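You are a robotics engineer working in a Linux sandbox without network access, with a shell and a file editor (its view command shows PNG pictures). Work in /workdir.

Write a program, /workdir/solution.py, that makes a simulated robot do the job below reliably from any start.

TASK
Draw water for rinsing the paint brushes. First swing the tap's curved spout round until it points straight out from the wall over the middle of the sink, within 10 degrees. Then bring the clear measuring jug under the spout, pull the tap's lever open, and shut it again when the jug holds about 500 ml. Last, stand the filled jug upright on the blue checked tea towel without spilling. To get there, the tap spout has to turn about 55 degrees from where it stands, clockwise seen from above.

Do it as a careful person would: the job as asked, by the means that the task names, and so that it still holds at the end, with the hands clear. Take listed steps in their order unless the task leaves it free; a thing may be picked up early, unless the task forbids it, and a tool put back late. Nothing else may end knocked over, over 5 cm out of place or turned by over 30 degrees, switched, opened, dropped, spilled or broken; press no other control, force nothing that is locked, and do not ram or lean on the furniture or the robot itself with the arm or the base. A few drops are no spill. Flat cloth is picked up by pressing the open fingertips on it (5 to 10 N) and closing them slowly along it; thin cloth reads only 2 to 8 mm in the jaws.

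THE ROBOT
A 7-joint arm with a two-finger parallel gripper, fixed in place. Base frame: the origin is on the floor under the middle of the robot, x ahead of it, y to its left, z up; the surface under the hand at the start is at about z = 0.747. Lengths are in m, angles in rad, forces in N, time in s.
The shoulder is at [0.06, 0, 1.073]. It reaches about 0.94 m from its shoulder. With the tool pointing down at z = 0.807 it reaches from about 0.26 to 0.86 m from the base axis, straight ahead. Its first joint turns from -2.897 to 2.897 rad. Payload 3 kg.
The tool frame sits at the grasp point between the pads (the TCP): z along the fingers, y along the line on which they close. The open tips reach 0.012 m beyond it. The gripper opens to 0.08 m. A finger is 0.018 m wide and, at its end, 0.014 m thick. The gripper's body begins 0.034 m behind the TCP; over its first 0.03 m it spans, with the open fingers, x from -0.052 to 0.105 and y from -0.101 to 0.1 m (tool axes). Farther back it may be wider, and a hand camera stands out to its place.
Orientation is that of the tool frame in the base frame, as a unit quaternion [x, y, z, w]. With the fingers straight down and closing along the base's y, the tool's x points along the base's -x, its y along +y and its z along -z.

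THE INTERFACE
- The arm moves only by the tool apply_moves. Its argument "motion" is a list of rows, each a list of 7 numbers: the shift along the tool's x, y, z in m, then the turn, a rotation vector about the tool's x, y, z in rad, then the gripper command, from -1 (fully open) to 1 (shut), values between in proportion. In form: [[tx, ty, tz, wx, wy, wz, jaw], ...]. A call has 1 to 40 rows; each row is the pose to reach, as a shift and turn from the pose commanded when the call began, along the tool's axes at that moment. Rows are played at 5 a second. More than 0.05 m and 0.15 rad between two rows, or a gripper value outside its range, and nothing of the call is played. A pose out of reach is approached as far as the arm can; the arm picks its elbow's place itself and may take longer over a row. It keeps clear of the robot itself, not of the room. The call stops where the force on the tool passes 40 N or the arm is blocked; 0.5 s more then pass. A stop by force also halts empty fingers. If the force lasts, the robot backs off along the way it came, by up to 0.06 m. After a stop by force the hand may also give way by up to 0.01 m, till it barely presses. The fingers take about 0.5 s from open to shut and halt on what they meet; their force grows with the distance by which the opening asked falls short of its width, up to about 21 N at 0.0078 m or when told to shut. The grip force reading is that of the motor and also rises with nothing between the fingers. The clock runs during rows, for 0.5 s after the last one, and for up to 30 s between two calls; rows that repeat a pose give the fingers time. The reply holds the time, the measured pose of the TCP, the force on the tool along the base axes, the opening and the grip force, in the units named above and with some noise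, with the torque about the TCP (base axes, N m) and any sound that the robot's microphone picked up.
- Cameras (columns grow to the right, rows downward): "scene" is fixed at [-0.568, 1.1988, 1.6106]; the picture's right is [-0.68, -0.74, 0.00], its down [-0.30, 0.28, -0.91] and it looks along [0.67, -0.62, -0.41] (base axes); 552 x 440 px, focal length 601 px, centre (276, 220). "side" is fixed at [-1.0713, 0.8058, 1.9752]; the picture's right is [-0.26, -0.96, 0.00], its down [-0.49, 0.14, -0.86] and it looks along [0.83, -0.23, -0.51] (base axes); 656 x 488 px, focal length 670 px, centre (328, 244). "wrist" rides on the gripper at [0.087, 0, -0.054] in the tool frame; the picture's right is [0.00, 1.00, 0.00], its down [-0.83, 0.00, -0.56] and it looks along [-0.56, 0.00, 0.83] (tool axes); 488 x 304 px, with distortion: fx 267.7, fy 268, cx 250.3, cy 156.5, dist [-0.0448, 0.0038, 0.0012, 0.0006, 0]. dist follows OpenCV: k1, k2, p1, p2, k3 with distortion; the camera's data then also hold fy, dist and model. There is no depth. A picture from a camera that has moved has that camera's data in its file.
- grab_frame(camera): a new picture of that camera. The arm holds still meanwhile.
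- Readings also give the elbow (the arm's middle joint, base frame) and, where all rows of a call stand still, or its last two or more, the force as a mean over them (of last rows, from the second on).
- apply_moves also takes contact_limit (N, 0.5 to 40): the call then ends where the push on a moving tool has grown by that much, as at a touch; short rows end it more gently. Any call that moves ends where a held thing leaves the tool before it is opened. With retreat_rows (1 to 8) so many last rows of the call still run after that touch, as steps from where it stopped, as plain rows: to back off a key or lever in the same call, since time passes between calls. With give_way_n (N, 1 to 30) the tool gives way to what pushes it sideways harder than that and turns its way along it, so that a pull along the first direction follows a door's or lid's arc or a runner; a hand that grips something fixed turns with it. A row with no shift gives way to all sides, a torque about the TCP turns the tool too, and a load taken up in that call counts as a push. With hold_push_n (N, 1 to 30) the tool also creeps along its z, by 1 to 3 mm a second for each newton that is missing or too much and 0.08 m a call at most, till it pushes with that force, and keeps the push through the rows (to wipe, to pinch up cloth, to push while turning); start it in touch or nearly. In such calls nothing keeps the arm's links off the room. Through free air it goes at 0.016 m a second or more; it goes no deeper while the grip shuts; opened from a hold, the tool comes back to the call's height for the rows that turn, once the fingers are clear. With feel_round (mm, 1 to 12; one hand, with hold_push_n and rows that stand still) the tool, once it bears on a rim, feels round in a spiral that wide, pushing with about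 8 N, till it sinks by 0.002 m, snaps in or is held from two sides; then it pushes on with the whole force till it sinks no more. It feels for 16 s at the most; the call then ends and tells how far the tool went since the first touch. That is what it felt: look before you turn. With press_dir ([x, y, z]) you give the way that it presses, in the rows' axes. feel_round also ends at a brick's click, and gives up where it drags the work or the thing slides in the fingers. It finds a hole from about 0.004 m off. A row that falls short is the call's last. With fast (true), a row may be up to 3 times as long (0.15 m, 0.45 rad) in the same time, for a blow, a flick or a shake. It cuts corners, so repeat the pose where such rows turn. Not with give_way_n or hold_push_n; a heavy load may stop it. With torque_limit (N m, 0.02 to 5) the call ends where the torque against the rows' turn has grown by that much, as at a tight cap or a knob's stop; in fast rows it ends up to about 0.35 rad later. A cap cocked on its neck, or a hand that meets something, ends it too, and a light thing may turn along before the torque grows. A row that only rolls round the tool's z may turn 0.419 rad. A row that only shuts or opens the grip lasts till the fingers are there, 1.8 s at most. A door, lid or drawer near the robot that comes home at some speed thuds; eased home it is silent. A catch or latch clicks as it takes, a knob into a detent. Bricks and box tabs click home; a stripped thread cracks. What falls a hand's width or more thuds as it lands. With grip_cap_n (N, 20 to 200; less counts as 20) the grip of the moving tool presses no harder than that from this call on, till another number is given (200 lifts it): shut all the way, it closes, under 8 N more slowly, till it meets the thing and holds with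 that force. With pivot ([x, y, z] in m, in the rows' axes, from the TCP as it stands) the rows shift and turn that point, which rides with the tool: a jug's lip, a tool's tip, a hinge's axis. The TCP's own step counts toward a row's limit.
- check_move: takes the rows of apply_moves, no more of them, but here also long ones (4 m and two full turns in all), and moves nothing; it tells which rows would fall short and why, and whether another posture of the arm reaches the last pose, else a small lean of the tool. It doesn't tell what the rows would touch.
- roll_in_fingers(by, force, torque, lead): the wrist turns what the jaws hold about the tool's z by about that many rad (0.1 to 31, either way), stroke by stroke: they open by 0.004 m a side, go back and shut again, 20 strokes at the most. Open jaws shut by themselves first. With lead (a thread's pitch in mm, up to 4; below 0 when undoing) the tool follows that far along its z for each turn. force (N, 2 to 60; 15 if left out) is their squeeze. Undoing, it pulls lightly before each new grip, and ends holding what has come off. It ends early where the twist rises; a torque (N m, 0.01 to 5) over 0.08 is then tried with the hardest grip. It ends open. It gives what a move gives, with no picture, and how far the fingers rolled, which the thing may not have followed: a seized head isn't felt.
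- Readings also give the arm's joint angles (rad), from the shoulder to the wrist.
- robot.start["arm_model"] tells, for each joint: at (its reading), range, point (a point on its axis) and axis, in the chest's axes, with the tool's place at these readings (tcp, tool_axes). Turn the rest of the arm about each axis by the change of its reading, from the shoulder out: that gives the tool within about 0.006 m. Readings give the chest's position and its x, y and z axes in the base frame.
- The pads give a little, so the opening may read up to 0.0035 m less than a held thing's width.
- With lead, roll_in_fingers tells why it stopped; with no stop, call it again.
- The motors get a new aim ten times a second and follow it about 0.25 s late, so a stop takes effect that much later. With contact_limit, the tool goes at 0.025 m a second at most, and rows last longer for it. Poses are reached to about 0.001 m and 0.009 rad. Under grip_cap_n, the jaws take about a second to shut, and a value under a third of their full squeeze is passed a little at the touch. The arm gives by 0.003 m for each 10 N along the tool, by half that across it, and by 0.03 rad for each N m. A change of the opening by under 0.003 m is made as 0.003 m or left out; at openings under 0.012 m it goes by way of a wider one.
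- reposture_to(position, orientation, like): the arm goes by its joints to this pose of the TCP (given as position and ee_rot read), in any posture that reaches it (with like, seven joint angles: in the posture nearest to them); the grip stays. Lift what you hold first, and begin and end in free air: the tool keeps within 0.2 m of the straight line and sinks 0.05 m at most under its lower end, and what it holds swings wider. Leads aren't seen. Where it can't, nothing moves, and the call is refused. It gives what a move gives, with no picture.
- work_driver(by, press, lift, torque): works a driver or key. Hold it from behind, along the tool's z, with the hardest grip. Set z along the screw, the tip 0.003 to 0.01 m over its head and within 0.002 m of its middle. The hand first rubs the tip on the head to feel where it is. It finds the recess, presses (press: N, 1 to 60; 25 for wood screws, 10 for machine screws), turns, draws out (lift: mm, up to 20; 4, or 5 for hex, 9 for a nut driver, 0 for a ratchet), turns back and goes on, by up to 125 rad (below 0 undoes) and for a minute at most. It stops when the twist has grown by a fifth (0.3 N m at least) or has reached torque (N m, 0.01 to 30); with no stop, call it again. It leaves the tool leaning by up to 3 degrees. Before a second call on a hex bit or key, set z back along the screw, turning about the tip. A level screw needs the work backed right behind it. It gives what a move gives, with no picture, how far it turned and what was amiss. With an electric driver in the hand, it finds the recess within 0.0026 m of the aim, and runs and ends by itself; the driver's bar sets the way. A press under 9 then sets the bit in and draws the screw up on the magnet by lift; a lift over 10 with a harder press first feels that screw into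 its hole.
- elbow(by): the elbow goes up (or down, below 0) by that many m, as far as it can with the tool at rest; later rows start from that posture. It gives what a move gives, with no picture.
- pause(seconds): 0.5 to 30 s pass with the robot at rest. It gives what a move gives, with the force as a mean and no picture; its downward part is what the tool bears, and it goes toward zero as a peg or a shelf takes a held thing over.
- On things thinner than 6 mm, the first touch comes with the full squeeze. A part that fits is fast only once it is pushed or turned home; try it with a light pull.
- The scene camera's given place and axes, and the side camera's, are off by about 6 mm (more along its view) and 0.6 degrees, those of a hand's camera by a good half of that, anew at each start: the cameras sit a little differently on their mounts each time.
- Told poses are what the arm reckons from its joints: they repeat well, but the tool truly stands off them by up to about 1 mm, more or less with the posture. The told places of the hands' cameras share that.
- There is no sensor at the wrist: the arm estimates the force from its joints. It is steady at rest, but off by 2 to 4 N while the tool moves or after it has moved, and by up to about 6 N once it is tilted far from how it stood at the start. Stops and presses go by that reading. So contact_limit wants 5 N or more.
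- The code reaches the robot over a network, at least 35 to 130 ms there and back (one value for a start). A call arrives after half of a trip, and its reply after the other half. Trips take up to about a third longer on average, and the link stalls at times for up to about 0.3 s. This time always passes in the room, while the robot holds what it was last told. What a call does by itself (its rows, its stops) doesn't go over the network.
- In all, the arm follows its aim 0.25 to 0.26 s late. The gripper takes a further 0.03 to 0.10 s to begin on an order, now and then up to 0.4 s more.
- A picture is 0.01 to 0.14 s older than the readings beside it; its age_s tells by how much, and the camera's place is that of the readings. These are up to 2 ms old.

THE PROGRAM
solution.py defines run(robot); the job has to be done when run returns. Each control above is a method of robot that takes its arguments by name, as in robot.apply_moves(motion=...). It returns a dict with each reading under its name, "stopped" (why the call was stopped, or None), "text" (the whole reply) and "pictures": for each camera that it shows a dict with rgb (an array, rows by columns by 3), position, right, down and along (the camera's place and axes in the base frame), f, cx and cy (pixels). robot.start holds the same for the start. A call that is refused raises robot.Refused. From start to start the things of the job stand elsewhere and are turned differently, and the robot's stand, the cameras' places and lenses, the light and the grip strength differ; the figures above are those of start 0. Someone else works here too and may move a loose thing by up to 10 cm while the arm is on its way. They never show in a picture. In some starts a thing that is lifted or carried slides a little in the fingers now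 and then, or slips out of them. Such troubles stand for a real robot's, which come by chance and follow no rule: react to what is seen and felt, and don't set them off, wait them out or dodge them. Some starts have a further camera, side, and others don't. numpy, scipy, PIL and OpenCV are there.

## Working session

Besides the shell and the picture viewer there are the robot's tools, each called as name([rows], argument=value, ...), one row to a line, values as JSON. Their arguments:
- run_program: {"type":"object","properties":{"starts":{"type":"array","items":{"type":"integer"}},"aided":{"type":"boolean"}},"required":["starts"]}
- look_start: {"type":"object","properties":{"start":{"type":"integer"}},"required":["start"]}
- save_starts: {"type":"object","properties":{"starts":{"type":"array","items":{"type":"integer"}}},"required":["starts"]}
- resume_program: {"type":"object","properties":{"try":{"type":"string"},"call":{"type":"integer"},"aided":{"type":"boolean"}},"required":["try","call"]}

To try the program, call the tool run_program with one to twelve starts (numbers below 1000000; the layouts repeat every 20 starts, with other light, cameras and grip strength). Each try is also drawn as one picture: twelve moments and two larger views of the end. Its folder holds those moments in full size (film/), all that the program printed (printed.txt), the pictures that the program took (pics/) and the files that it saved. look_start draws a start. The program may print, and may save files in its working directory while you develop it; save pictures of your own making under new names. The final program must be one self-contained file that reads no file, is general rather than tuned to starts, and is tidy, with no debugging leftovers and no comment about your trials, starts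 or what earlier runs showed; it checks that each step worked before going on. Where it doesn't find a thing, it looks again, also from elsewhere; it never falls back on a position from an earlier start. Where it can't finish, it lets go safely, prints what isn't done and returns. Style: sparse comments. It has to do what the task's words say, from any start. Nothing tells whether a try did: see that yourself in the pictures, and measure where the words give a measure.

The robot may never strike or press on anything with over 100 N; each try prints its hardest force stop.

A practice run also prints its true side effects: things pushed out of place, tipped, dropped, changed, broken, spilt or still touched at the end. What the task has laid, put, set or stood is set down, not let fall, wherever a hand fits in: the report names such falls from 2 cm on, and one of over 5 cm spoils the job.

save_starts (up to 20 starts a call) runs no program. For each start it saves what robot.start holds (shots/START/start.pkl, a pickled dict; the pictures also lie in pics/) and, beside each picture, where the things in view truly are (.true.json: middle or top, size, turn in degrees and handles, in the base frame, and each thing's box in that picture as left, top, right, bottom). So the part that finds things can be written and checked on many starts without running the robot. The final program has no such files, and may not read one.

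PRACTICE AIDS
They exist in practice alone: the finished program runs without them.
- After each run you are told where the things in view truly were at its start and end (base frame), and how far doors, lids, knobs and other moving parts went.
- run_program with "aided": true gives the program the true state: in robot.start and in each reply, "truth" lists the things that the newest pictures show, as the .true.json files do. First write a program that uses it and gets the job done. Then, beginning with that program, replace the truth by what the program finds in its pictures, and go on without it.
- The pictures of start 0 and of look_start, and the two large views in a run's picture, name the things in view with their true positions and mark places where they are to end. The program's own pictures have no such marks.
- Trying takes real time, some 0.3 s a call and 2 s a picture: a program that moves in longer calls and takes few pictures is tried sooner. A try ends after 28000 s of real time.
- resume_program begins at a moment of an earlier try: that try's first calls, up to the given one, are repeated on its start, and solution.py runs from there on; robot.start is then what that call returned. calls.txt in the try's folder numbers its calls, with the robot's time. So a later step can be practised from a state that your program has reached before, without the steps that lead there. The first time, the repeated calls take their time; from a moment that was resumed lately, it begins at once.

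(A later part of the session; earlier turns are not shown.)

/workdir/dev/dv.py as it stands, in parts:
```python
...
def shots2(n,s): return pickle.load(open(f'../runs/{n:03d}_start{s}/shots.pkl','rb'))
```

```bash
cd /workdir/dev; cat p5.py; cat rec.py; cat dv.py
```

```text
# ---------------------------------------------------------------- the job

WANTED_ML = 500
LIFT, HOVER = 0.035, 0.065
TOWEL_AREA = 0.33 * 0.23
# Views as target, heading, dip and distance.
TAP_VIEWS = [((-0.2, 0, 0), 0, 62, 0.54), ((-0.1, -0.03, 0.16), -35, 36, 0.46), ((-0.1, -0.05, 0.16), 25, 36, 0.46)]
SPOUT_VIEWS = [((-0.1, 0, 0.16), 0, 36, 0.46), ((-0.1, 0, 0.16), -30, 36, 0.46)]
SURVEY_VIEWS = [((-0.22, 0.38, 0.04), 45, 55, 0.46), ((-0.22, 0.42, 0.04), 10, 66, 0.44), ((-0.24, 0, -0.08), 0, 62, 0.5),
                ((-0.3, 0.65, 0.04), 50, 50, 0.5), ((-0.25, -0.45, 0.04), -40, 55, 0.5)]
BESIDE_TAP = np.array([-0.17, -0.17, 0.12]), hand(LEVER_HEADING, radians(60))


class Job:
    def __init__(self, robot):
        self.arm, self.room = Arm(robot), Room()
        self.swing = None
        self.foot, self.yaw, self.sightings = None, 0.0, []
        self.hold = None  # while the jug is held: the hand's pose in the frame of rim_grip
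        self.handle = 0.0  # and the handle's direction in that frame
        self.lever = 0.0

    def go_and_shoot(self, target, heading, dip, distance):
        """A shot of a place, from the nearest viewpoint that the arm can take."""
        for farther, steeper, rounder in VIEW_CHANGES:
            pose = viewpoint(np.array(target), heading + rounder, dip + steeper, distance * farther)
            if self.room.clearance(pose) > 0.02 and self.arm.travel(pose, self.room):
                return self.arm.shoot()
        raise Unfinished("the arm cannot get to a place to look from")

    def view(self, *view):
        return self.arm.develop(self.go_and_shoot(*view))

    # The sink and the spout

    def find_bench(self):
        arm = self.arm
        self.room.put_spout(*radians(np.arange(-90, 91, 15)))
        for bearing in (None, 0.0, 0.7, -0.7, 1.4):
            arm.origin, arm.basis = np.zeros(3), np.eye(3)
            if bearing is not None:
                pose = 0.45 * level_dir(bearing) + (WORKTOP_HEIGHT + 0.45) * Z, hand(bearing)
                arm.swing_to(pose, arm.posture(pose))
            shot = arm.shoot()
            arm.mount = find_mount_error(*shot) or arm.mount
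            score, origin, yaw = search_sink([arm.develop(shot), arm.look("scene")])
            arm.correct(origin, yaw)
            if score > 0.35 and self.measure_tap():
                return
        raise Unfinished("the sink and its tap were not found")

    def measure_tap(self):
        arm = self.arm
        shots = [self.go_and_shoot(*view) for view in TAP_VIEWS]
        *correction, match = fit_bench([arm.develop(shot) for shot in shots])
        if match < 0.35:
            return False
        arm.correct(*correction)
        pictures = [arm.develop(shot) for shot in shots]
        self.swing = find_swing(pictures[1:])
        if self.swing is None:
            return False
        arm.correct(*fit_bench(pictures, self.swing)[:3])
        self.room.put_spout(self.swing)
        return True

    def swing_spout(self):
        arm = self.arm
        for _ in range(4):
            if abs(self.swing) < radians(3):
                return
            arc = [spout_grip(swing) for swing in np.linspace(self.swing, 0, int(abs(self.swing) / 0.06) + 3)]
            if not arm.travel(backed(arc[0], 0.07), self.room):
                break
            if arm.move(arc[0], step=0.02, contact_limit=9):
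                arm.set_jaw(0)
                if arm.opening > SPOUT_RADIUS:
                    arm.follow(arc)
            arm.set_jaw(WIDE)
            arm.move(backed(arm.pose, 0.08))
            self.room.put_spout(*np.linspace(self.swing, 0, 5))
            self.see_spout()
        if abs(self.swing) > radians(7):
            raise Unfinished("the spout could not be swung")

    def see_spout(self):
        for view in SPOUT_VIEWS + TAP_VIEWS[1:]:
            self.swing = find_swing([self.view(*view)])
            if self.swing is not None:
                return self.room.put_spout(self.swing)
        raise Unfinished("the spout was lost from sight")

    @property
    def filling_place(self):
        return DRAIN + spout_point(self.swing, np.zeros(())) * Y

    # Finding the loose things

    def see_jug(self, picture, near=None):
        """Take the jug's place from a picture; a weaker match will do right where it is expected."""
        foot, match = find_jug([picture], near)
        expected = near is not None and foot is not None and norm(foot - near) < 0.015
        if match < (0.22 if expected else 0.38):
            return False
        if self.foot is None or norm(foot - self.foot) > 0.015:
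            self.sightings = []
        self.sightings.append(picture)
        self.yaw = find_handle(self.sightings[-4:], foot)
        self.foot = fit_jug([picture], foot, self.yaw)
        self.room.put_jug(self.foot, self.yaw)
        return True

    def survey(self):
        pictures, found = [], False
        for view in SURVEY_VIEWS:
            pictures.append(self.view(*view))
            found = self.see_jug(pictures[-1]) or found
            bottle = find_bottle(pictures[-2:])
            if bottle is not None:
                self.room.put("bottle", bottle + np.linspace(0.03, 0.23, 8)[:, None] * Z, 0.06)
            if found and len(pictures) > 1:
                return
        raise Unfinished("the jug was not found standing")

    def view_of(self, place, dip, distance):
        return self.view(place, np.degrees(wrap(self.facing(place) + pi)), dip, distance)

    def locate_jug(self):
        """Look closely where the jug was last, and all round if it is not there."""
        for _ in range(3):
            if self.foot is not None and self.see_jug(self.view_of(self.foot + 0.07 * Z, 55, 0.3), self.foot):
                return
            self.survey()
        raise Unfinished("the jug was not found standing")

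    def locate_towel(self):
        """The towel's middle, from a picture that shows nearly all of it."""
        best = (None, 0.0)
        for view in SURVEY_VIEWS:
            seen = find_towel(self.view(*view))
            if 0.005 < seen[1] < 0.9 * TOWEL_AREA:
                seen = find_towel(self.view_of(seen[0], 58, 0.5))
            best = max(best, seen, key=lambda item: item[1])
            if best[1] > 0.8 * TOWEL_AREA:
                break
        if best[1] < 0.4 * TOWEL_AREA:
            raise Unfinished("the towel was not found")
        return best[0]

    # Carrying the jug

    def route(self, foot, bearing, goal):
        """Poses of the jug from where it stands to just above the goal: low, and round the spout and the basin's edge."""
        def way_out(place, other):
            side = np.sign(other[1])
            return [upright(place + 0.02 * Z, pi), upright([-0.225, 0.03 * side, DRAIN[2] + 0.06], pi),
                    upright([-0.255, 0.09 * side, LIFT], pi), upright([-0.26, 0.25 * side, LIFT], pi)]

        starts_low, ends_low = in_basin(foot) > 0, in_basin(goal) > 0
        stops = [upright(foot + (0.02 if starts_low else LIFT) * Z, bearing)]
        if starts_low and ends_low:
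            return stops + way_out(goal, foot)[:1]
        if starts_low:
            return stops + way_out(foot, goal)[1:] + [upright(goal + LIFT * Z, self.facing(goal))]
        if ends_low:
            off_wall = [upright([-0.13, foot[1], LIFT], bearing)] if foot[0] > -0.12 else []
            return stops + off_wall + way_out(goal, foot)[::-1]
        return stops + [upright(goal + LIFT * Z, bearing)]

    def facing(self, place):
        """The direction from a place to the robot."""
        return np.arctan2(*(self.arm.shoulder - place)[1::-1])

    def plan_grip(self, goal, leans):
        """The easiest pinch, well away from handle and lip, with which the jug can go the whole way."""
        facing = pi if in_basin(self.foot) > 0 else self.facing(self.foot)
        options = grid(radians(np.arange(-100, 101, 5)), [1, -1], radians(leans))
        askew = np.abs(np.abs(wrap(facing + options[:, 0] - self.yaw)) - pi / 2)
        costs = np.abs(options[:, 0]) + 0.7 * askew + 6 * options[:, 2] + 0.15 * options[:, 1]
        for k in np.argsort(costs):
            bearing, hold = facing + options[k, 0], rim_grip(*options[k, 1:])
            pinch = compose(upright(self.foot, bearing), hold)
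            if askew[k] > radians(48) or self.room.clearance(pinch, 0.05, ["jug"]) < 0.01:
                continue
            stops = [compose(stop, hold) for stop in self.route(self.foot, bearing, goal)]
            if (all(self.arm.posture(pose) is not None for pose in [shifted(pinch, HOVER * Z), pinch] + stops)
                    and all(self.room.clearance(pose, 0.005, ["jug", "handle"]) > 0.01 for pose in through(stops, 0.04))):
                return bearing, hold
        return None

    def take_jug(self, bearing, hold):
        """Pinch the jug's wall; False if it has to be looked for again."""
        arm = self.arm
        planned = self.foot
        if not arm.travel(compose(upright(planned + HOVER * Z, bearing), hold), self.room):
            return False
        if (not self.see_jug(arm.look(), planned) or norm(self.foot - planned) > 0.015
                or abs(abs(wrap(bearing - self.yaw)) - pi / 2) > radians(58)):
            return False
        pinch = compose(upright(self.foot, bearing), hold)
        arm.move(shifted(pinch, (HOVER - 0.01) * Z), jaw=0.05)
        if arm.move(pinch, step=0.02, contact_limit=7):
            arm.set_jaw(0, 5)
            if self.holding:
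                self.hold, self.handle = hold, self.yaw - bearing
                return True
        self.let_go()
        return False

    @property
    def holding(self):
        return 0.0015 < self.arm.opening < 0.012

    def check_hold(self):
        """See how the jug hangs in the fingers now."""
        hand_pose = self.arm.pose
        expected = compose(hand_pose, inverse(self.hold))
        self.foot = expected[0]
        if not self.holding:
            return False
        picture = self.arm.look()
        pose, match = find_held_jug(picture, expected, self.handle, hand_pose[0])
        if match > 9:
            self.hold = compose(inverse(pose), hand_pose)
        return True

    def carry(self, stop, step=0.025):
        return self.arm.move(compose(stop, self.hold), step=step, sweep=0.08) and self.check_hold()

    def set_down(self, stop, z):
        """Lower the jug, upright, until it bears on the surface at height z."""
        arm = self.arm
        arm.move(compose(stop, self.hold), step=0.015)
        for limit in (5, 7, 10):
            landed = not arm.move(compose(shifted(stop, (z - 0.02 - stop[0][2]) * Z), self.hold), step=0.004, contact_limit=limit)
            self.foot = compose(arm.pose, inverse(self.hold))[0]
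            if not landed or not self.holding or self.foot[2] < z + 0.004:
                return

    def let_go(self):
        arm = self.arm
        arm.set_jaw(0.045, 4)
        self.hold = None
        arm.move(shifted(arm.pose, (HOVER - 0.01) * Z), step=0.02)
        arm.set_jaw(WIDE, 1)

    def bring_jug(self, find_place, tolerance):
        """Stand the jug on a place, looking for both anew before and after every attempt."""
        for _ in range(8):
            goal = find_place()
            self.locate_jug()
            if norm((self.foot - goal)[:2]) < tolerance:
                return
            grip = self.plan_grip(goal, [0, 10])
            if grip is None:  # fetch it nearer first, with a leaning hand
                goal = self.foot - 0.13 * X
                grip = self.plan_grip(goal, [0, 10, 20, 28, 35])
            if grip is None:
                raise Unfinished("the jug stands where the hand cannot take it")
            if not self.take_jug(*grip):
                continue
            stops = self.route(self.foot, grip[0], goal)
            if all(self.carry(stop) for stop in stops):
                self.set_down(stops[-1], goal[2])
            else:
                self.put_down_here()
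            self.sightings = []
            self.let_go()
        raise Unfinished("the jug could not be brought to its place")

    def put_down_here(self):
        if self.holding:
            foot, rotation = compose(self.arm.pose, inverse(self.hold))
            self.set_down((foot, rotation), DRAIN[2] if in_basin(foot) > JUG_FOOT else 0.0)

    # The water

    def open_lever(self, *tilts):
        arm = self.arm
        arm.move(BESIDE_TAP, backed(lever_grip(0), 0.05), jaw=0.04)
        if arm.move(lever_grip(0), step=0.02, contact_limit=9):
            arm.set_jaw(0)
            if arm.opening > LEVER_RADIUS:
                self.lever = max(tilts)
                if arm.follow([lever_grip(tilt) for tilt in tilts]):
                    self.lever = tilts[-1]
        arm.set_jaw(0.04, 2)
        arm.move(backed(arm.pose, 0.04))

    def shut_lever(self, when=0.0):
        """Push the lever home with the fingertips, setting off from just before it at the given time."""
        arm = self.arm
        arm.move(BESIDE_TAP, lever_push(self.lever + 0.15), jaw=0)
        if when - arm.clock > 0.35:
            arm.wait(when - arm.clock)
        for _ in range(4):
            before = arm.pose[0]
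            arm.move(lever_push(-0.1), step=0.003, contact_limit=9)
            if norm(arm.pose[0] - before) < 0.002:
                break
        self.lever = 0.0
        arm.move(shifted(arm.pose, -0.04 * X))

    def read_volume(self, empty):
        level = find_level(empty, self.arm.look(), self.foot)
        return None if level is None else volume_at(level)

    def fill(self):
        arm = self.arm
        watch = viewpoint(self.filling_place + 0.07 * Z, 45, 34, 0.25)
        arm.travel(watch, self.room)
        empty = arm.look()
        self.see_jug(empty, self.foot)
        self.open_lever(*radians([3, 8, 14, 20, 26, 28, 26, 20, 15, 12, 12]))
        arm.move(BESIDE_TAP, watch, jaw=WIDE)
        began, times, volumes, due = arm.clock, [], [], np.inf
        while arm.clock < min(due - 4.5, began + (120 if volumes else 8)):
            now, volume = arm.clock, self.read_volume(empty)
            if volume is not None:
                times.append(now)
                volumes.append(volume)
            if len(times) > 2:
                rate, offset = theilslopes(volumes, times, method="joint")[:2]
                due = (WANTED_ML - offset) / max(rate, 0.1) - 2.7
                print("flow", round(now, 1), volume, round(rate, 1), round(due, 1))
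            arm.wait(0.5)
        self.shut_lever(due if volumes else 0.0)
        arm.move(BESIDE_TAP, watch, jaw=WIDE)
        for _ in range(2):
            arm.wait(3)
            print("volume", self.read_volume(empty))


VIEW_CHANGES = [(farther, steeper, rounder) for farther in (1, 1.2, 1.45, 0.85)
                for steeper in (0, -10, 10) for rounder in (0, -20, 20)]


def run(robot):
    job = Job(robot)
    steps = [("finding the tap", job.find_bench), ("swinging the spout", job.swing_spout),
             ("bringing the jug under the spout", lambda: job.bring_jug(lambda: job.filling_place, 0.015)),
             ("drawing the water", job.fill),
             ("standing the jug on the towel", lambda: job.bring_jug(job.locate_towel, 0.04))]
    for done, (_, step) in enumerate(steps):
        try:
            step()
        except Unfinished as trouble:
            print(f"Stopped: {trouble}. Not done: {', '.join(name for name, _ in steps[done:])}.")
            return
    print("Done.")


import pickle, sys, traceback
_run, _Job = run, Job
class Job(_Job):
    def __init__(s, robot):
        super().__init__(robot); robot.job = s
class Recorder:
    def __init__(s, robot):
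        s.r, s.start, s.Refused, s.shots, s.last, s.job, s.n = robot, robot.start, robot.Refused, [], robot.start, None, 0
        s.frame = None; s.truth(robot.start)
    def where(s):
        return '/'.join(f.name for f in traceback.extract_stack() if hasattr(_Job, f.name) and f.name != '__init__')
    def truth(s, r):
        T = r.get('truth'); T = T['things'] if isinstance(T, dict) else T
        if not T: return ''
        T = {t['name']: t for t in T}
        if s.frame is None and 'tap spout' in T:
            t = T['tap spout']; d = np.array(t['handles'][0]) - t['pivot']
            a = radians(round((np.degrees(np.arctan2(d[1], d[0])) - t['now'] + 180) / 45) * 45)
            s.frame = np.array([*t['pivot'][:2], .91]), turn(a * Z), a
        o, R, a = s.frame; out = ''
        if 'measuring jug' in T:
            J = T['measuring jug']; y = radians(J['yaw']); c = np.array(J['centre']) - .0175 * level_dir(y); c[2] = J['foot_top_z'][0]
            out += ' JUG %s yaw %.0f tilt %s' % (((c - o) @ R * 1e3).round().astype(int), np.degrees(wrap(y - a)), J['tilt'])
        for k in ('tap spout', 'tap lever'):
            if k in T: out += ' %s %s' % (k[4:], T[k].get('now'))
        if 'tea towel' in T: out += ' towel %s' % ((np.array(T['tea towel']['centre']) - o) @ R * 1e3)[:2].round().astype(int)
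        return out
    def __getattr__(s, name):
        def call(**k):
            s.n += 1
            try: r = getattr(s.r, name)(**k)
            except s.Refused as e:
                print('#%d REFUSED' % s.n, name, e); raise
            j = s.job; A = j.arm
            if name == 'grab_frame':
                p = dict(r['pictures'][k['camera']]); p.update(tag='%d %s' % (len(s.shots), s.where().split('/')[-2 if s.where().endswith('shoot') else -1]), truth=r.get('truth'), clock=s.last['clock'], tcp=s.last['position'], rot=s.last['ee_rot'], opening=s.last['opening'], origin=A.origin, basis=A.basis, mount=A.mount, foot=j.foot, hold=j.hold, handle=j.handle, where=s.where())
                s.shots.append(p); print('#%d   pic %d %s%s' % (s.n, len(s.shots) - 1, s.where(), s.truth(r)))
            else:
                s.last = r
                print('#%d %.1f %s %s p%s F%s op%.1f q%s%s%s' % (s.n, r['clock'], s.where().split('/')[-1], name[:5], ((np.array(r['position']) - A.origin) @ A.basis * 1e3).round().astype(int), (np.array(r['contact_force']) @ A.basis).round().astype(int), r['opening'] * 1e3, np.round(r['joint angles'], 2).tolist() if 'lever' in s.where() else '%.1f' % r['joint angles'][2],
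                      ' STOP ' + str(r['stopped'])[:90] if r['stopped'] else '', ''.join(' TXT ' + l[:120] for l in r['text'].split('\n') if 'reach' in l or 'sound' in l.lower() or 'heard' in l)))
            return r
        return call
def _logged(name, show):
    f = globals()[name]
    def g(*a, **k):
        r = f(*a, **k); print('      =', name, show(r)); return r
    globals()[name] = g
_mm = lambda v: None if v is None else (np.asarray(v) * 1e3).round(1)
_logged('find_jug', lambda r: (_mm(r[0]), round(float(r[1]), 2)))
_logged('fit_jug', _mm); _logged('find_bottle', _mm); _logged('find_level', _mm)
_logged('find_handle', lambda r: round(np.degrees(wrap(r))))
_logged('find_swing', lambda r: r if r is None else round(np.degrees(r), 1))
_logged('find_towel', lambda r: (_mm(r[0]), round(float(r[1]), 3)))
_logged('search_sink', lambda r: r[0])
_logged('find_mount_error', lambda r: r and _mm(r[0]))
_logged('fit_bench', lambda r: (_mm(r[0]), round(np.degrees(r[1]), 2), np.degrees(Rotation.from_matrix(r[2]).as_rotvec()).round(2), round(r[3], 2)))
_logged('find_held_jug', lambda r: (_mm(r[0][0]), 'tilt', np.degrees(r[0][1][:2, 2]).round(1), round(r[1], 2)))
def run(robot):
    np.set_printoptions(suppress=True, legacy='1.25'); rec = Recorder(robot)
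    try: _run(rec)
    finally:
        if rec.frame: print('FRAME ERR', _mm((rec.job.arm.origin - rec.frame[0]) @ rec.frame[1]), round(np.degrees(Rotation.from_matrix(rec.job.arm.basis.T @ rec.frame[1]).as_rotvec()[2]), 2))
        pickle.dump(rec.shots, open('shots.pkl', 'wb'))
from common import *
exec(''.join(open(f).read() for f in ['p1.py','p1b.py','p2.py','p3.py','p4.py','p5.py']))
def shots(n):
    d=sorted(glob.glob(f'../runs/{n:03d}_*'))[0]; return pickle.load(open(d+'/shots.pkl','rb'))
def things(p): return {t['name']:t for t in p['truth']}
def pose_of(p): return np.array(p['tcp']),Rotation.from_quat(p['rot']).as_matrix()
def bench_pic(p,err,o,R,opening=.08):
    P=Picture(p); P.axes=P.axes@err[1].T; P.eye=P.eye-P.axes@err[0]; mask_fingers(P,pose_of(p),opening)
    return P.move(-R.T@(o+.91*Z),R.T)
def true_jug(p,o,R):
    J=things(p)['measuring jug']; y=radians(J['yaw']); c=np.array(J['centre'])-.0175*level_dir(y); c[2]=J['foot_top_z'][0]
    return (c-o-.91*Z)@R, y-np.arctan2(R[1,0],R[0,0])
def draw(P,outs,z=3,box=None,gain=1.4):
    im=cv2.resize(np.clip(P.rgb*gain*(.7+.3*P.free[...,None]),0,255).astype(np.uint8),None,fx=z,fy=z,interpolation=cv2.INTER_CUBIC)
    allq=[]
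    for o in outs:
        for q in P.pixel(o[0]).reshape(-1,2)*z: allq.append(q); cv2.circle(im,(int(q[0]*8-4),int(q[1]*8-4)),10,(255,0,0),-1,cv2.LINE_AA,3)
    if box:
        q=np.array(allq); lo=np.maximum(q.min(0)-box,0).astype(int); hi=(q.max(0)+box).astype(int); im=im[lo[1]:hi[1],lo[0]:hi[0]]
    return np.ascontiguousarray(im[::-1,::-1])
DBG=[]
def dev(p):
    P=Picture(p); M=p['mount']; P.axes=P.axes@M[1].T; P.eye=P.eye-P.axes@M[0]; mask_fingers(P,pose_of(p),p['opening'])
    return P.move(-p['origin']@p['basis'],p['basis'].T)
def tjug(p): 
    B=p['basis']; return true_jug(p,p['origin']-.91*Z,B)
def shots2(n,s): return pickle.load(open(f'../runs/{n:03d}_start{s}/shots.pkl','rb'))
```

```bash
cd /workdir; ls runs; ls runs/011_start1; cat runs/011_start10/printed.txt | cut -c1-200 | sed -n 1,220p
```

```text
002_start6
003_start6
004_start6
005_start6
006_start8
007_start8
009_start0
010_start0
011_start1
011_start10
011_start11
011_start12
011_start13
011_start2
011_start3
011_start4
011_start5
011_start7
011_start8
011_start9
calls.txt
film
film.png
pics
printed.txt
shots.pkl
solution.py
#1   pic 0 find_bench JUG [ -8 382   0] yaw 156 tilt 0 spout 55.0 towel [-350  548]
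      = find_mount_error [ 0.7 -0.3 -0.3]
#2   pic 1 find_bench JUG [ -8 382   0] yaw 156 tilt 0 spout 55.0 towel [-350  548]
      = search_sink 0.82998216
#3 3.7 go_and_shoot repos p[-373    0  414] F[ 1 -1  3] op79.9 q0.0
#4   pic 2 find_bench/measure_tap/go_and_shoot JUG [ -8 382   0] yaw 156 tilt 0 spout 55.0 towel [-350  548]
#5 6.0 go_and_shoot repos p[-323  126  409] F[0 0 1] op79.9 q0.0
#6   pic 3 find_bench/measure_tap/go_and_shoot JUG [ -8 382   0] yaw 156 tilt 0 spout 55.0 towel [-350  548]
#7 9.5 go_and_shoot repos p[-347 -165  409] F[1 0 3] op79.9 q-0.0
#8   pic 4 find_bench/measure_tap/go_and_shoot JUG [ -8 382   0] yaw 156 tilt 0 spout 55.0 towel [-350  548]
      = fit_bench (array([-0.1,  8.3,  1.3]), -1.11, array([ 0.16, -0.15,  0.  ]), 0.65)
      = find_swing 53.5
      = fit_bench (array([-0.2,  0. , -0.2]), 0.0, array([-0., -0.,  0.]), 0.64)
#9 12.0 swing_spout repos p[-131 -149  383] F[ 1 -1  2] op79.9 q0.0
#10 15.4 swing_spout apply p[ -93 -125  330] F[-1 -3  3] op79.9 q0.1
#11 17.0 swing_spout apply p[ -94 -125  330] F[-2 -3  2] op28.8 q0.1
#12 21.2 swing_spout apply p[-157    0  330] F[-2 -4  1] op22.7 q0.3
#13 22.8 swing_spout apply p[-156    0  330] F[ 0 -2  2] op79.9 q0.3
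#14 24.1 swing_spout apply p[-208    0  390] F[ 1  0 -1] op79.9 q0.2
#15 25.7 go_and_shoot repos p[-372    0  409] F[2 0 3] op79.9 q0.0
#16   pic 5 swing_spout/see_spout/view/go_and_shoot JUG [ -8 382   0] yaw 156 tilt 0 spout 0.2 towel [-350  548]
      = find_swing 0.0
#17 27.7 go_and_shoot repos p[-345  256  364] F[2 0 2] op79.9 q0.1
#18   pic 6 bring_jug/locate_jug/survey/view/go_and_shoot JUG [ -8 382   0] yaw 156 tilt 0 spout 0.2 towel [-350  548]
      = find_jug (array([-11., 386.,  -3.]), 0.6)
      = find_handle 156
      = fit_jug [-11.6 384.8  -2.5]
      = find_bottle None
#19 30.5 go_and_shoot repos p[-322  402  373] F[ 0 -3  0] op79.9 q0.0
#20   pic 7 bring_jug/locate_jug/survey/view/go_and_shoot JUG [ -8 382   0] yaw 156 tilt 0 spout 0.2 towel [-350  548]
      = find_jug (array([ -9., 384.,  -3.]), 0.59)
      = find_handle 154
      = fit_jug [-10.2 383.8  -3.5]
      = find_bottle [-95. 588.   0.]
#21 33.0 go_and_shoot repos p[-115  333  241] F[-2 -1  3] op79.9 q0.0
#22   pic 8 bring_jug/locate_jug/view_of/view/go_and_shoot JUG [ -8 382   0] yaw 156 tilt 0 spout 0.2 lever -0.0 towel [-350  548]
      = find_jug (array([-11.2, 385.8,  -3. ]), 0.63)
      = find_handle 156
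      = fit_jug [-10.1 386.   -3.3]
#23 36.2 take_jug repos p[-42 339 187] F[2 0 0] op79.9 q-0.1
#24   pic 9 bring_jug/take_jug JUG [ -8 382   0] yaw 156 tilt 0 spout 0.2 lever -0.0 towel [-350  548]
      = find_jug (array([-15.1, 383. ,   0. ]), 0.37)
      = find_handle 156
      = fit_jug [-14.9 383.3  -0.3]
#25 38.0 take_jug apply p[-47 336 181] F[2 0 1] op50.0 q-0.1
#26 40.8 take_jug apply p[-47 335 126] F[ 0 -1  3] op50.0 q-0.0
#27 42.8 take_jug apply p[-47 335 126] F[-1 -2  3] op3.2 q-0.0
#28 44.0 carry apply p[-47 336 161] F[ 0  0 -1] op3.2 q0.0
#29   pic 10 bring_jug/carry/check_hold JUG [-10 379  32] yaw 155 tilt 1 spout 0.2 lever -0.0 towel [-350  548]
      = find_held_jug (array([-14.4, 378.4,  32.4]), 'tilt', array([1.1, 1.1]), 0.26)
#30 46.9 carry apply p[-173  339  158] F[1 0 1] op3.2 q0.0
#31   pic 11 bring_jug/carry/check_hold JUG [-136  382   28] yaw 156 tilt 2 spout 0.2 lever -0.0 towel [-350  548]
      = find_held_jug (array([-137.5,  379.5,   23.3]), 'tilt', array([0.1, 1.4]), 0.22)
#32 48.5 set_down apply p[-173  338  158] F[2 0 1] op3.2 q0.0
#33 51.6 set_down apply p[-172  338  127] F[ 1 -1  1] op3.2 q0.0 STOP stopped in row 12: the force on the tool changed by as much as was asked; the commanded po
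#34 52.9 set_down apply p[-173  338  127] F[ 0 -1  2] op3.2 q0.0 STOP stopped in row 3: the force on the tool changed by as much as was asked; the commanded pos
#35 54.5 let_go apply p[-173  338  126] F[0 0 2] op44.6 q0.0
#36 55.9 let_go apply p[-172  338  182] F[ 0  1 -2] op44.6 q0.0
#37 57.0 let_go apply p[-172  338  182] F[ 1  0 -2] op79.6 q0.0
#38 59.7 go_and_shoot repos p[-212  344  264] F[ 1 -2  0] op79.6 q0.1
#39   pic 12 bring_jug/locate_jug/view_of/view/go_and_shoot JUG [-135  382    0] yaw 155 tilt 0 spout 0.2 towel [-350  548]
      = find_jug (array([-141.6,  383.1,    0. ]), 0.66)
      = find_handle 152
      = fit_jug [-141.8  384.    -0.7]
#40 63.0 take_jug repos p[-191  355  182] F[-1  0  2] op79.6 q0.1
#41   pic 13 bring_jug/take_jug JUG [-135  382    0] yaw 155 tilt 0 spout 0.2 towel [-350  548]
      = find_jug (array([-141.8,  387. ,   -3. ]), 0.34)
      = find_handle 154
      = fit_jug [-141.7  386.5   -2.3]
#42 64.2 take_jug apply p[-192  357  171] F[ 0 -1  1] op49.7 q0.1
#43 67.0 take_jug apply p[-191  358  115] F[ 0 -2  1] op49.7 q0.1
#44 69.0 take_jug apply p[-191  358  116] F[ 0 -2  2] op3.2 q0.1
#45 70.0 carry apply p[-192  358  150] F[ 1 -1  0] op3.2 q0.1
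#46   pic 14 bring_jug/carry/check_hold JUG [-136  382   34] yaw 155 tilt 0 spout 0.2 towel [-350  548]
      = find_held_jug (array([-142.2,  384.7,   33.8]), 'tilt', array([0.2, 0.2]), 0.27)
#47 73.4 carry apply p[-317  250  153] F[ 1  0 -1] op2.9 q0.0
#48   pic 15 bring_jug/carry/check_hold JUG [-257  246   34] yaw 124 tilt 2 spout 0.2 lever -0.0 towel [-350  548]
      = find_held_jug (array([-262. ,  251.4,   36.7]), 'tilt', array([ 0.9, -1.5]), 0.27)
#49 76.8 carry apply p[-312   89  153] F[-1  1  0] op2.9 q-0.2
#50   pic 16 bring_jug/carry/check_hold JUG [-252   86   34] yaw 124 tilt 2 spout 0.2 lever -0.0 towel [-350  548]
      = find_held_jug (array([-256.4,   90.8,   36.1]), 'tilt', array([ 1.5, -1.2]), 0.29)
#51 79.9 carry apply p[-282   30    8] F[-1  0 -1] op2.9 q-0.2
#52   pic 17 bring_jug/carry/check_hold JUG [-222   27 -110] yaw 124 tilt 2 spout 0.2 lever -0.0 towel [-350  548]
      = find_held_jug (array([-227.7,   29.9, -107.4]), 'tilt', array([ 0.3, -1.2]), 0.28)
#53 82.0 carry apply p[-257    0  -33] F[-1 -1  0] op2.9 q-0.2
#54   pic 18 bring_jug/carry/check_hold JUG [-197   -3 -151] yaw 124 tilt 2 spout 0.2 lever -0.0 towel [-350  548]
      = find_held_jug (array([-202.1,    1. , -149.2]), 'tilt', array([-0.2, -2. ]), 0.37)
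#55 83.6 set_down apply p[-257    0  -32] F[-1 -1  0] op2.9 q-0.2
#56 86.0 set_down apply p[-257    0  -53] F[0 1 0] op2.9 q-0.2 STOP stopped in row 9: the force on the tool changed by as much as was asked; the commanded pos
#57 87.6 let_go apply p[-257    0  -53] F[0 1 1] op45.0 q-0.2
#58 89.0 let_go apply p[-257   -1    2] F[ 0 -1  0] op45.0 q-0.3
#59 90.0 let_go apply p[-257    0    2] F[1 0 0] op79.9 q-0.3
#60 93.1 go_and_shoot repos p[-316    1   75] F[0 0 0] op79.9 q-0.0
#61   pic 19 bring_jug/locate_jug/view_of/view/go_and_shoot JUG [-196   -2 -170] yaw 124 tilt 0 spout 0.2 lever -0.0 towel [-350  548]
      = find_jug (array([-195.6,   -0.7, -173. ]), 0.63)
      = find_handle 122
      = fit_jug [-198.6   -0.5 -171.1]
#62 96.2 fill repos p[-275  -76   23] F[-1  1  0] op79.9 q-0.1
#63   pic 20 fill JUG [-255  -35 -170] yaw 125 tilt 0 spout 0.2 lever -0.0 towel [-350  548]
      = find_jug (array([-259.6,  -31.5, -170. ]), 0.59)
      = find_handle 120
      = fit_jug [-260.   -31.8 -170.2]
#64 99.5 open_lever apply p[-34 -96 157] F[-1 -2  2] op40.0 q[0.43, 0.5, 0.09, 1.64, 1.46, 0.88, -1.99]
#65 102.2 open_lever apply p[  0 -65 138] F[ 1 -1  1] op40.0 q[0.48, 0.6, 0.12, 1.52, 1.46, 0.82, -1.98]
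#66 103.6 open_lever apply p[ -2 -62 138] F[-3  0  0] op11.5 q[0.48, 0.59, 0.12, 1.53, 1.46, 0.82, -1.96]
#67 106.4 open_lever apply p[-21 -62 136] F[-13   3   2] op11.5 q[0.4, 0.55, 0.19, 1.65, 1.7, 0.86, -2.32]
#68 108.0 open_lever apply p[-21 -62 136] F[-1 -4  2] op40.3 q[0.39, 0.55, 0.19, 1.66, 1.7, 0.86, -2.33]
#69 109.0 open_lever apply p[-49 -89 145] F[ 1 -3  2] op40.3 q[0.35, 0.47, 0.18, 1.75, 1.7, 0.9, -2.36]
#70 112.1 fill apply p[-275  -75   23] F[ 3 -3  2] op79.9 q0.1
#71   pic 21 fill/read_volume JUG [-255  -35 -170] yaw 125 tilt 0 spout 0.2 lever 13.2 towel [-350  548]
      = find_level None
#72 113.3 fill pause p[-275  -75   22] F[ 3 -3  2] op79.9 q0.1
#73   pic 22 fill/read_volume JUG [-255  -35 -170] yaw 125 tilt 0 spout 0.2 lever 13.2 towel [-350  548]
      = find_level None
#74 114.5 fill pause p[-275  -75   22] F[ 3 -4  2] op79.9 q0.1
#75   pic 23 fill/read_volume JUG [-255  -35 -170] yaw 125 tilt 0 spout 0.2 lever 13.2 towel [-350  548]
      = find_level None
#76 115.7 fill pause p[-275  -75   22] F[ 3 -3  2] op79.9 q0.1
#77   pic 24 fill/read_volume JUG [-255  -35 -170] yaw 125 tilt 0 spout 0.2 lever 13.2 towel [-350  548]
      = find_level None
#78 117.0 fill pause p[-275  -75   22] F[ 3 -3  2] op79.9 q0.1
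#79   pic 25 fill/read_volume JUG [-255  -35 -170] yaw 125 tilt 0 spout 0.2 lever 13.2 towel [-350  548]
      = find_level None
#80 118.2 fill pause p[-275  -75   22] F[ 3 -4  2] op79.9 q0.1
#81   pic 26 fill/read_volume JUG [-255  -35 -170] yaw 125 tilt 0 spout 0.2 lever 13.2 towel [-350  548]
      = find_level None
#82 119.4 fill pause p[-275  -75   22] F[ 3 -4  2] op79.9 q0.1
#83   pic 27 fill/read_volume JUG [-255  -35 -170] yaw 125 tilt 0 spout 0.2 lever 13.2 towel [-350  548]
      = find_level None
#84 120.6 fill pause p[-275  -75   22] F[ 3 -4  2] op79.9 q0.1
#85 123.7 shut_lever apply p[-43 -76 128] F[-2 -4  2] op0.0 q[0.4, 0.5, 0.16, 1.7, 1.5, 0.83, -2.08]
#86 126.9 shut_lever apply p[-18 -78 131] F[-4 -5  1] op0.0 q[0.42, 0.56, 0.16, 1.59, 1.47, 0.82, -2.02] STOP stopped in row 13: the force on the tool changed by as much as was asked; the commanded po
#87 128.1 shut_lever apply p[-18 -78 131] F[ 0 -5  1] op0.0 q[0.42, 0.56, 0.16, 1.6, 1.47, 0.82, -2.02] STOP stopped in row 3: the force on the tool changed by as much as was asked; the commanded pos
#88 129.1 shut_lever apply p[-57 -75 130] F[ 3 -3  1] op0.0 q[0.38, 0.45, 0.18, 1.76, 1.52, 0.83, -2.09]
#89 132.2 fill apply p[-275  -72   23] F[ 1 -2  2] op79.6 q0.1
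#90 135.8 fill pause p[-275  -72   24] F[ 1 -1  2] op79.6 q0.1
#91   pic 28 fill/read_volume JUG [-255  -35 -170] yaw 125 tilt 0 spout 0.2 lever -0.0 towel [-350  548]
      = find_level None
volume None
#92 139.5 fill pause p[-275  -73   24] F[ 0 -1  2] op79.6 q0.1
#93   pic 29 fill/read_volume JUG [-255  -35 -170] yaw 125 tilt 0 spout 0.2 lever -0.0 towel [-350  548]
      = find_level None
volume None
#94 141.6 go_and_shoot repos p[-415  -75  142] F[ 1 -2  0] op79.6 q-0.0
#95 144.2 go_and_shoot repos p[-345  256  364] F[ 0 -2  1] op79.6 q0.1
#96   pic 30 bring_jug/locate_towel/view/go_and_shoot JUG [-255  -35 -170] yaw 125 tilt 0 spout 0.2 towel [-350  548]
      = find_towel (array([-349.5,  555.2,    4. ]), 0.076)
#97 145.5 go_and_shoot repos p[-415  255  415] F[ 0 -1  1] op79.6 q0.0
#98 147.6 go_and_shoot repos p[-345  -26   93] F[1 1 0] op79.6 q-0.0
#99   pic 31 bring_jug/locate_jug/view_of/view/go_and_shoot JUG [-255  -35 -170] yaw 125 tilt 0 spout 0.2 lever -0.0 towel [-350  548]
      = find_jug (array([-260. ,  -32.8, -170. ]), 0.6)
      = find_handle 122
      = fit_jug [-260.5  -32.3 -169.4]
#100 152.2 take_jug repos p[-304  -69   13] F[-1  0  3] op79.6 q-0.1
#101   pic 32 bring_jug/take_jug JUG [-255  -35 -170] yaw 125 tilt 0 spout 0.2 lever -0.0 towel [-350  548]
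      = find_jug (array([-260.5,  -33.3, -170. ]), 0.52)
      = find_handle 124
      = fit_jug [-260.7  -33.1 -170.6]
#102 153.9 take_jug apply p[-304  -70    2] F[0 0 2] op50.4 q-0.1
#103 156.8 take_jug apply p[-304  -70  -52] F[-1  0  3] op50.4 q0.0
#104 158.6 take_jug apply p[-304  -70  -52] F[-1  0  2] op4.0 q0.0
#105 159.4 carry apply p[-305  -69  -33] F[ 1  1 -2] op4.0 q0.0
#106   pic 33 bring_jug/carry/check_hold JUG [-256  -37 -152] yaw 123 tilt 0 spout 0.2 lever -0.0 towel [-350  548]
      = find_held_jug (array([-261.7,  -35.5, -151.6]), 'tilt', array([0.7, 0.9]), 0.19)
#107 163.1 carry apply p[-282   30    8] F[ 1 -2 -2] op4.0 q0.1
#108   pic 34 bring_jug/carry/check_hold JUG [-223   26 -110] yaw 83 tilt 0 spout 0.2 lever -0.0 towel [-350  548]
      = find_held_jug (array([-228. ,   28.3, -110. ]), 'tilt', array([ 0.2, -0.4]), 0.3)
#109 166.1 carry apply p[-313   90  153] F[ 0 -3 -3] op4.0 q0.1
#110   pic 35 bring_jug/carry/check_hold JUG [-255   85   34] yaw 83 tilt 0 spout 0.2 lever -0.0 towel [-350  548]
      = find_held_jug (array([-256.3,   89. ,   34.2]), 'tilt', array([1.5, 0. ]), 0.29)
#111 169.4 carry apply p[-318  250  153] F[-1 -4 -1] op3.2 q0.3
#112   pic 36 bring_jug/carry/check_hold JUG [-258  248   30] yaw 80 tilt 4 spout 0.2 lever -0.0 towel [-350  548]
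      = find_held_jug (array([-260.8,  257. ,   31.8]), 'tilt', array([ 0.2, -6.2]), 0.24)
#113 173.6 carry apply p[-385  510  157] F[ 0 -2  0] op2.9 q0.5
#114   pic 37 bring_jug/carry/check_hold JUG [-346  553   31] yaw 130 tilt 5 spout 0.2 towel [-350  548]
      = find_held_jug (array([-361.3,  562.5,   29.9]), 'tilt', array([ 9. , -7.3]), 0.21)
#115 175.3 set_down apply p[-386  510  157] F[ 0 -2 -1] op2.9 q0.5
#116 178.4 set_down apply p[-385  511  124] F[-1  0  1] op2.9 q0.5 STOP stopped in row 12: the force on the tool changed by as much as was asked; the commanded po
#117 180.4 let_go apply p[-385  511  125] F[1 1 1] op45.4 q0.5
#118 181.8 let_go apply p[-385  511  180] F[0 0 0] op45.4 q0.5
#119 182.9 let_go apply p[-385  511  180] F[0 0 0] op79.9 q0.5
#120 185.3 go_and_shoot repos p[-344  255  364] F[0 0 0] op79.9 q0.1
#121   pic 38 bring_jug/locate_towel/view/go_and_shoot JUG [-351  559    4] yaw 130 tilt 0 spout 0.2 towel [-350  548]
      = find_towel (array([-349.6,  555.2,    4. ]), 0.076)
#122 187.0 go_and_shoot repos p[-402  490  270] F[-1 -1  0] op79.9 q0.1
#123   pic 39 bring_jug/locate_jug/view_of/view/go_and_shoot JUG [-351  559    4] yaw 130 tilt 0 spout 0.2 towel [-350  548]
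      = find_jug (array([-356.6,  563.3,    3. ]), 0.4)
      = find_handle 126
      = fit_jug [-356.9  561.5    3.9]
Done.
FRAME ERR [ 3.1 -0.8  1.1] 0.11
```

```bash
cd /workdir/dev; cat t9.py t17.py sh.py common.py; nproc; free -g
```

```text
from dv import *
class Rb:
    Refused=Exception
def setup(s):
    st,tr=load(s); o,R,a=frame(tr); rb=Rb(); rb.start=st; J=Job(rb); A=J.arm; A.correct(o+.91*Z,a)
    J.swing=0.; J.room.put_spout(0.)
    J.foot,J.yaw=true_jug({'truth':list(tr.values())},o,R); J.room.put_jug(J.foot,J.yaw)
    J.room.put("bottle", np.array([-.07,.62,0]) + np.linspace(0.03, 0.23, 8)[:, None] * Z, 0.06)
    return J,A
if __name__=='__main__':
    J,A=setup(16); print(A.shoulder,A.low,A.high); print(A.posture(spout_grip(radians(55))), A.posture(backed(spout_grip(radians(55)),.04)))
    J,A=setup(10); print(A.shoulder,J.foot,np.degrees(J.yaw))
    facing=np.arctan2(*(A.shoulder-J.foot)[1::-1])
    for side in (1,-1):
      for lean in (0,10,20,28,35,45):
        row=''
        for d in range(-100,101,5):
            b=facing+radians(d); p=compose(upright(J.foot,b),rim_grip(side,radians(lean)))
            c='.' if A.posture(p) is None else 'h' if A.posture(shifted(p,HOVER*Z)) is None else 'c' if J.room.clearance(p,.05,['jug'])<.005 else 'O'
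            row+=c if abs(abs(wrap(b-J.yaw))-pi/2)<radians(48) else {'.':' ','h':'-','c':'-','O':'o'}[c]
        print(side,'%2d'%lean,row)
from dv import *
def maps(empty,picture,foot):
    heights = np.arange(0, JUG_HEIGHT, 0.0005)
    around = np.arctan2(*(picture.eye - foot)[1::-1]) + np.r_[np.linspace(-1.1, 1.1, 60), np.linspace(2, 2 * pi - 2, 60)]
    wall = foot + (jug_radius(heights) - JUG_WALL)[:, None, None] * level_dir(around) + heights[:, None, None] * Z
    now, before = (np.log(sample(p.rgb, p.pixel(wall)) + 5) @ [-1, 0.5, 0.5] for p in (picture, empty))
    tint = np.float32(np.clip(now - before - np.median(now - before), -0.15, 0.15))
    step = cv2.filter2D(tint, -1, np.r_[np.ones(8), 0, -np.ones(8)][:, None] / 8)
    return heights,-step[:, :60].mean(1), step[:, 60:].mean(1),tint
if __name__=='__main__':
  rows=[]
  for s in (1,2,8,11,12):
    S=shots2(11,s); e=[p for p in S if p['where']=='fill'][0]; V=[p for p in S if 'read_volume' in p['where']]
    E=dev(e); foot=V[0]['foot']; print(s,'foot err',((foot-tjug(V[0])[0])*1e3).round(1)); out=[]; ims=[]
    for p in V:
        h,n,f,t=maps(E,dev(p),foot); k=f.argmax(); k2=np.argmax(n-(np.abs(h-h[k]+.003)>.007)); out.append((p['clock']-V[0]['clock'],h[k]*1e3,h[k2]*1e3,f[k]*1e3,n[k2]*1e3))
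        ims.append(np.clip(128+t[:190][::-1]*1500,0,255))
    print(np.array(out).T.round(1))
    rows.append(np.pad(np.hstack(ims),((0,4),(0,1440-120*len(ims)))))
  Image.fromarray(np.vstack(rows).astype(np.uint8)).save('t.png')
import sys
from common import *
d=sorted(glob.glob(f'../runs/{int(sys.argv[1]):03d}_*'))[0]
S=pickle.load(open(d+'/shots.pkl','rb'))
if len(sys.argv)>2: S=[S[int(i)] for i in sys.argv[2].split(',')]
cols=4 if len(S)>9 else 3
sheet([p['rgb'][::-1,::-1] if 'dist' in p else p['rgb'] for p in S],cols,'t.png',[p.get('tag','') for p in S],(488,320))
import pickle, json, numpy as np, cv2, glob, os
np.set_printoptions(precision=4, suppress=True, linewidth=200)
def load(s):
    st=pickle.load(open(f'/workdir/shots/{s}/start.pkl','rb'))
    tr={t['name']:t for t in json.load(open(f'/workdir/shots/{s}/pics/000_scene.true.json'))['things']}
    return st,tr
def sheet(ims,cols,path,labels=None,size=None):
    if size is None: size=(max(i.shape[1] for i in ims),max(i.shape[0] for i in ims))
    rows=(len(ims)+cols-1)//cols
    out=np.zeros((rows*size[1],cols*size[0],3),np.uint8)
    for k,im in enumerate(ims):
        if im.ndim==2: im=np.dstack([im]*3)
        sc=min(size[0]/im.shape[1],size[1]/im.shape[0])
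        if sc!=1: im=cv2.resize(im,(int(im.shape[1]*sc),int(im.shape[0]*sc)),interpolation=cv2.INTER_AREA if sc<1 else cv2.INTER_CUBIC)
        im=np.ascontiguousarray(im).copy()
        if labels is not None: cv2.putText(im,str(labels[k]),(4,16),0,0.55,(255,255,0),2)
        r,c=divmod(k,cols)
        out[r*size[1]:r*size[1]+im.shape[0],c*size[0]:c*size[0]+im.shape[1]]=im
    cv2.imwrite(path,out[:,:,::-1])
def proj(p,P):
    P=np.asarray(P,float); d=P-np.asarray(p['position'])
    z=d@np.asarray(p['along']); x=d@np.asarray(p['right'])/z; y=d@np.asarray(p['down'])/z
    if 'dist' in p:
        k1,k2,p1,p2,k3=p['dist']; r2=x*x+y*y; g=1+k1*r2+k2*r2*r2+k3*r2**3
        x,y=x*g+2*p1*x*y+p2*(r2+2*x*x), y*g+p1*(r2+2*y*y)+2*p2*x*y
    return np.stack([p['cx']+p['f']*x,p['cy']+p.get('fy',p['f'])*y],-1)
def frame(tr):
    t=tr['tap spout']; d=np.array(t['handles'][0])-t['pivot']
    a=np.degrees(np.arctan2(d[1],d[0]))-t['now']+180
    a=np.radians(round(a/45)*45)
    R=np.array([[np.cos(a),-np.sin(a),0],[np.sin(a),np.cos(a),0],[0,0,1]])
    return np.array([t['pivot'][0],t['pivot'][1],0]),R,a
def ortho(p,o,R,z,ur,vr,res,off=0.5):
    u=np.arange(ur[1],ur[0],-res);v=np.arange(vr[1],vr[0],-res)
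    U,V=np.meshgrid(u,v,indexing='ij')
    P=o+np.stack([U,V,np.full_like(U,z)],-1)@R.T
    q=(proj(p,P)-off).astype(np.float32)
    return cv2.remap(p['rgb'],q[...,0],q[...,1],cv2.INTER_CUBIC)
def plane(p,o,ex,ey,xr,yr,res,grid=0.02,gain=None,off=0.5):
    x=np.arange(xr[0],xr[1],res);y=np.arange(yr[1],yr[0],-res)
    X,Y=np.meshgrid(x,y)
    P=np.asarray(o)+X[...,None]*np.asarray(ex)+Y[...,None]*np.asarray(ey)
    q=(proj(p,P)-off).astype(np.float32)
    im=cv2.remap(p['rgb'],q[...,0],q[...,1],cv2.INTER_CUBIC)
    if gain: im=np.clip((im.astype(float)-gain[0])*255/(gain[1]-gain[0]),0,255).astype(np.uint8)
    if grid:
        for k in range(int(np.ceil(xr[0]/grid)),int(xr[1]/grid)+1):
            c=int(round((k*grid-xr[0])/res)); im[::4,c:c+1]=(255,255,0); cv2.putText(im,'%d'%round(k*grid*1000),(c,12),0,.4,(255,0,0))
        for k in range(int(np.ceil(yr[0]/grid)),int(yr[1]/grid)+1):
            c=int(round((yr[1]-k*grid)/res)); im[c:c+1,::4]=(255,255,0); cv2.putText(im,'%d'%round(k*grid*1000),(0,c),0,.4,(255,0,0))
    return im
from PIL import Image
2
               total        used        free      shared  buff/cache   available
Mem:               3           0           3           0           0           3
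Swap:              0           0           0
```

```bash
cd /workdir/dev; python3 - <<'E'
from dv import *
S=shots2(11,1)
p=[p for p in S if 'read_volume' in p['where']][3]
for t in p['truth']: print(t)
E
grep -h -E "flow|volume|lever (apply|pause)" ../runs/011_start1/printed.txt ../runs/011_start11/printed.txt | grep -v pic | cut -c1-130
```

```text
{'name': 'tap spout', 'centre': [0.602, 0.459, 1.182], 'handles': [[0.523, 0.379, 1.146]], 'moves': 'turns', 'axis': [0.0, 0.0, 1.0], 'pivot': [0.656, 0.515, 1.002], 'now': 0.4, 'shut_open': [0.0, 60.0]}
{'name': 'measuring jug', 'centre': [0.514, 0.386, 0.812], 'size': [0.173, 0.12, 0.145], 'yaw': 101.0, 'tilt': 0, 'foot_top_z': [0.74, 0.885], 'handles': [[0.498, 0.465, 0.82]]}
{'name': 'tea towel', 'centre': [0.021, 0.655, 0.913], 'corners': [[-0.179, 0.621, 0.911], [-0.017, 0.461, 0.912], [0.22, 0.692, 0.911], [0.053, 0.852, 0.911]], 'top_z': 0.926, 'own_corners': [[0.22, 0.692, 0.911], [0.215, 0.694, 0.913], [0.211, 0.689, 0.914], [0.208, 0.686, 0.916]], 'lies_open': 0.26}
{'name': 'tap lever', 'centre': [0.695, 0.469, 0.981], 'handles': [[0.688, 0.455, 1.045]], 'moves': 'turns', 'axis': [0.71, -0.71, 0.0], 'pivot': [0.689, 0.482, 0.962], 'now': 13.3, 'shut_open': [0.0, 40.0]}
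{'name': 'plug', 'centre': [0.518, 0.645, 0.926], 'size': [0.068, 0.068, 0.027], 'yaw': -45.0, 'tilt': 0, 'foot_top_z': [0.912, 0.939], 'handles': [[0.518, 0.645, 0.935]]}
#47 77.2 open_lever apply p[-34 -96 157] F[ 0 -1  1] op39.9 q[0.33, 0.54, 0.12, 1.57, 1.39, 0.94, -1.96]
#48 79.8 open_lever apply p[  1 -65 138] F[ 0 -1  2] op39.9 q[0.38, 0.64, 0.14, 1.46, 1.39, 0.87, -1.95]
#49 81.3 open_lever apply p[ -2 -63 138] F[-8  2  2] op11.7 q[0.38, 0.64, 0.14, 1.47, 1.39, 0.88, -1.93]
#50 84.2 open_lever apply p[-21 -63 136] F[-12   4   2] op11.4 q[0.29, 0.59, 0.23, 1.6, 1.61, 0.91, -2.28]
#51 85.8 open_lever apply p[-21 -63 136] F[-1 -1  1] op40.5 q[0.29, 0.59, 0.23, 1.6, 1.6, 0.91, -2.28]
#52 86.8 open_lever apply p[-48 -89 145] F[1 0 1] op40.5 q[0.24, 0.52, 0.22, 1.68, 1.61, 0.95, -2.32]
flow 92.2 248.47784891265226 20.6 101.7
flow 93.4 272.56268408196155 20.3 101.9
flow 94.6 298.8775444138504 20.5 101.7
flow 95.8 319.27815508944235 20.1 102.0
flow 97.0 343.9414346052649 19.9 102.1
#68 101.2 shut_lever apply p[-42 -76 127] F[ 0 -2  1] op0.0 q[0.3, 0.54, 0.19, 1.64, 1.43, 0.88, -2.04]
#69 102.8 shut_lever pause p[-42 -76 127] F[ 0 -1  1] op0.0 q[0.3, 0.54, 0.19, 1.64, 1.43, 0.88, -2.05]
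#70 104.5 shut_lever apply p[-37 -76 128] F[ 1 -1  1] op0.0 q[0.31, 0.55, 0.19, 1.62, 1.42, 0.88, -2.03] STOP stopped in row 6: th
#71 106.8 shut_lever apply p[-24 -76 130] F[ 0 -1  0] op0.0 q[0.32, 0.59, 0.19, 1.56, 1.4, 0.87, -2.0] STOP stopped in row 8: the 
#72 108.5 shut_lever apply p[-18 -77 131] F[-3 -2  3] op0.0 q[0.32, 0.6, 0.19, 1.54, 1.39, 0.87, -1.99] STOP stopped in row 6: the
#73 109.7 shut_lever apply p[-19 -77 131] F[-2 -1  1] op0.0 q[0.32, 0.6, 0.19, 1.54, 1.39, 0.87, -1.99] STOP stopped in row 3: the
#74 110.8 shut_lever apply p[-59 -76 130] F[1 0 0] op0.0 q[0.28, 0.49, 0.2, 1.71, 1.44, 0.9, -2.07]
volume 539.7273991965325
volume 539.7273991965325
#49 72.3 open_lever apply p[-35 -96 157] F[2 1 0] op40.0 q[0.39, 0.65, 0.2, 1.4, 1.34, 0.82, -1.87]
#50 74.8 open_lever apply p[  0 -65 139] F[2 3 3] op40.0 q[0.46, 0.78, 0.2, 1.25, 1.31, 0.77, -1.83]
#51 76.2 open_lever apply p[ -2 -63 138] F[-4  5  2] op11.4 q[0.46, 0.77, 0.21, 1.26, 1.31, 0.77, -1.82]
#52 78.9 open_lever apply p[-20 -63 137] F[-8  7  4] op11.4 q[0.37, 0.71, 0.29, 1.41, 1.57, 0.77, -2.22]
#53 80.5 open_lever apply p[-20 -63 137] F[2 3 2] op40.5 q[0.37, 0.71, 0.29, 1.41, 1.57, 0.77, -2.22]
#54 81.4 open_lever apply p[-48 -89 145] F[2 2 1] op40.5 q[0.31, 0.63, 0.3, 1.52, 1.59, 0.82, -2.26]
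flow 86.5 204.83272260248052 19.5 98.9
flow 87.6 226.57293685352275 19.6 98.9
flow 88.7 256.48422705208856 19.7 98.8
flow 89.8 284.67913268113324 21.5 97.3
flow 90.9 315.18698695019 23.2 96.4
#70 95.0 shut_lever apply p[-43 -76 127] F[0 3 1] op0.0 q[0.37, 0.66, 0.26, 1.48, 1.38, 0.76, -1.95]
#71 96.9 shut_lever pause p[-43 -76 128] F[0 3 1] op0.0 q[0.37, 0.65, 0.26, 1.48, 1.38, 0.76, -1.96]
#72 99.5 shut_lever apply p[-24 -77 130] F[0 3 2] op0.0 q[0.39, 0.71, 0.25, 1.39, 1.34, 0.76, -1.9] STOP stopped in row 10: the fo
#73 100.8 shut_lever apply p[-23 -77 130] F[-2  1  1] op0.0 q[0.39, 0.72, 0.26, 1.38, 1.33, 0.76, -1.9] STOP stopped in row 4: the
#74 101.9 shut_lever apply p[-63 -76 130] F[1 3 0] op0.0 q[0.34, 0.59, 0.28, 1.57, 1.41, 0.76, -2.0]
volume 468.12551123378483
volume 468.12551123378483
```

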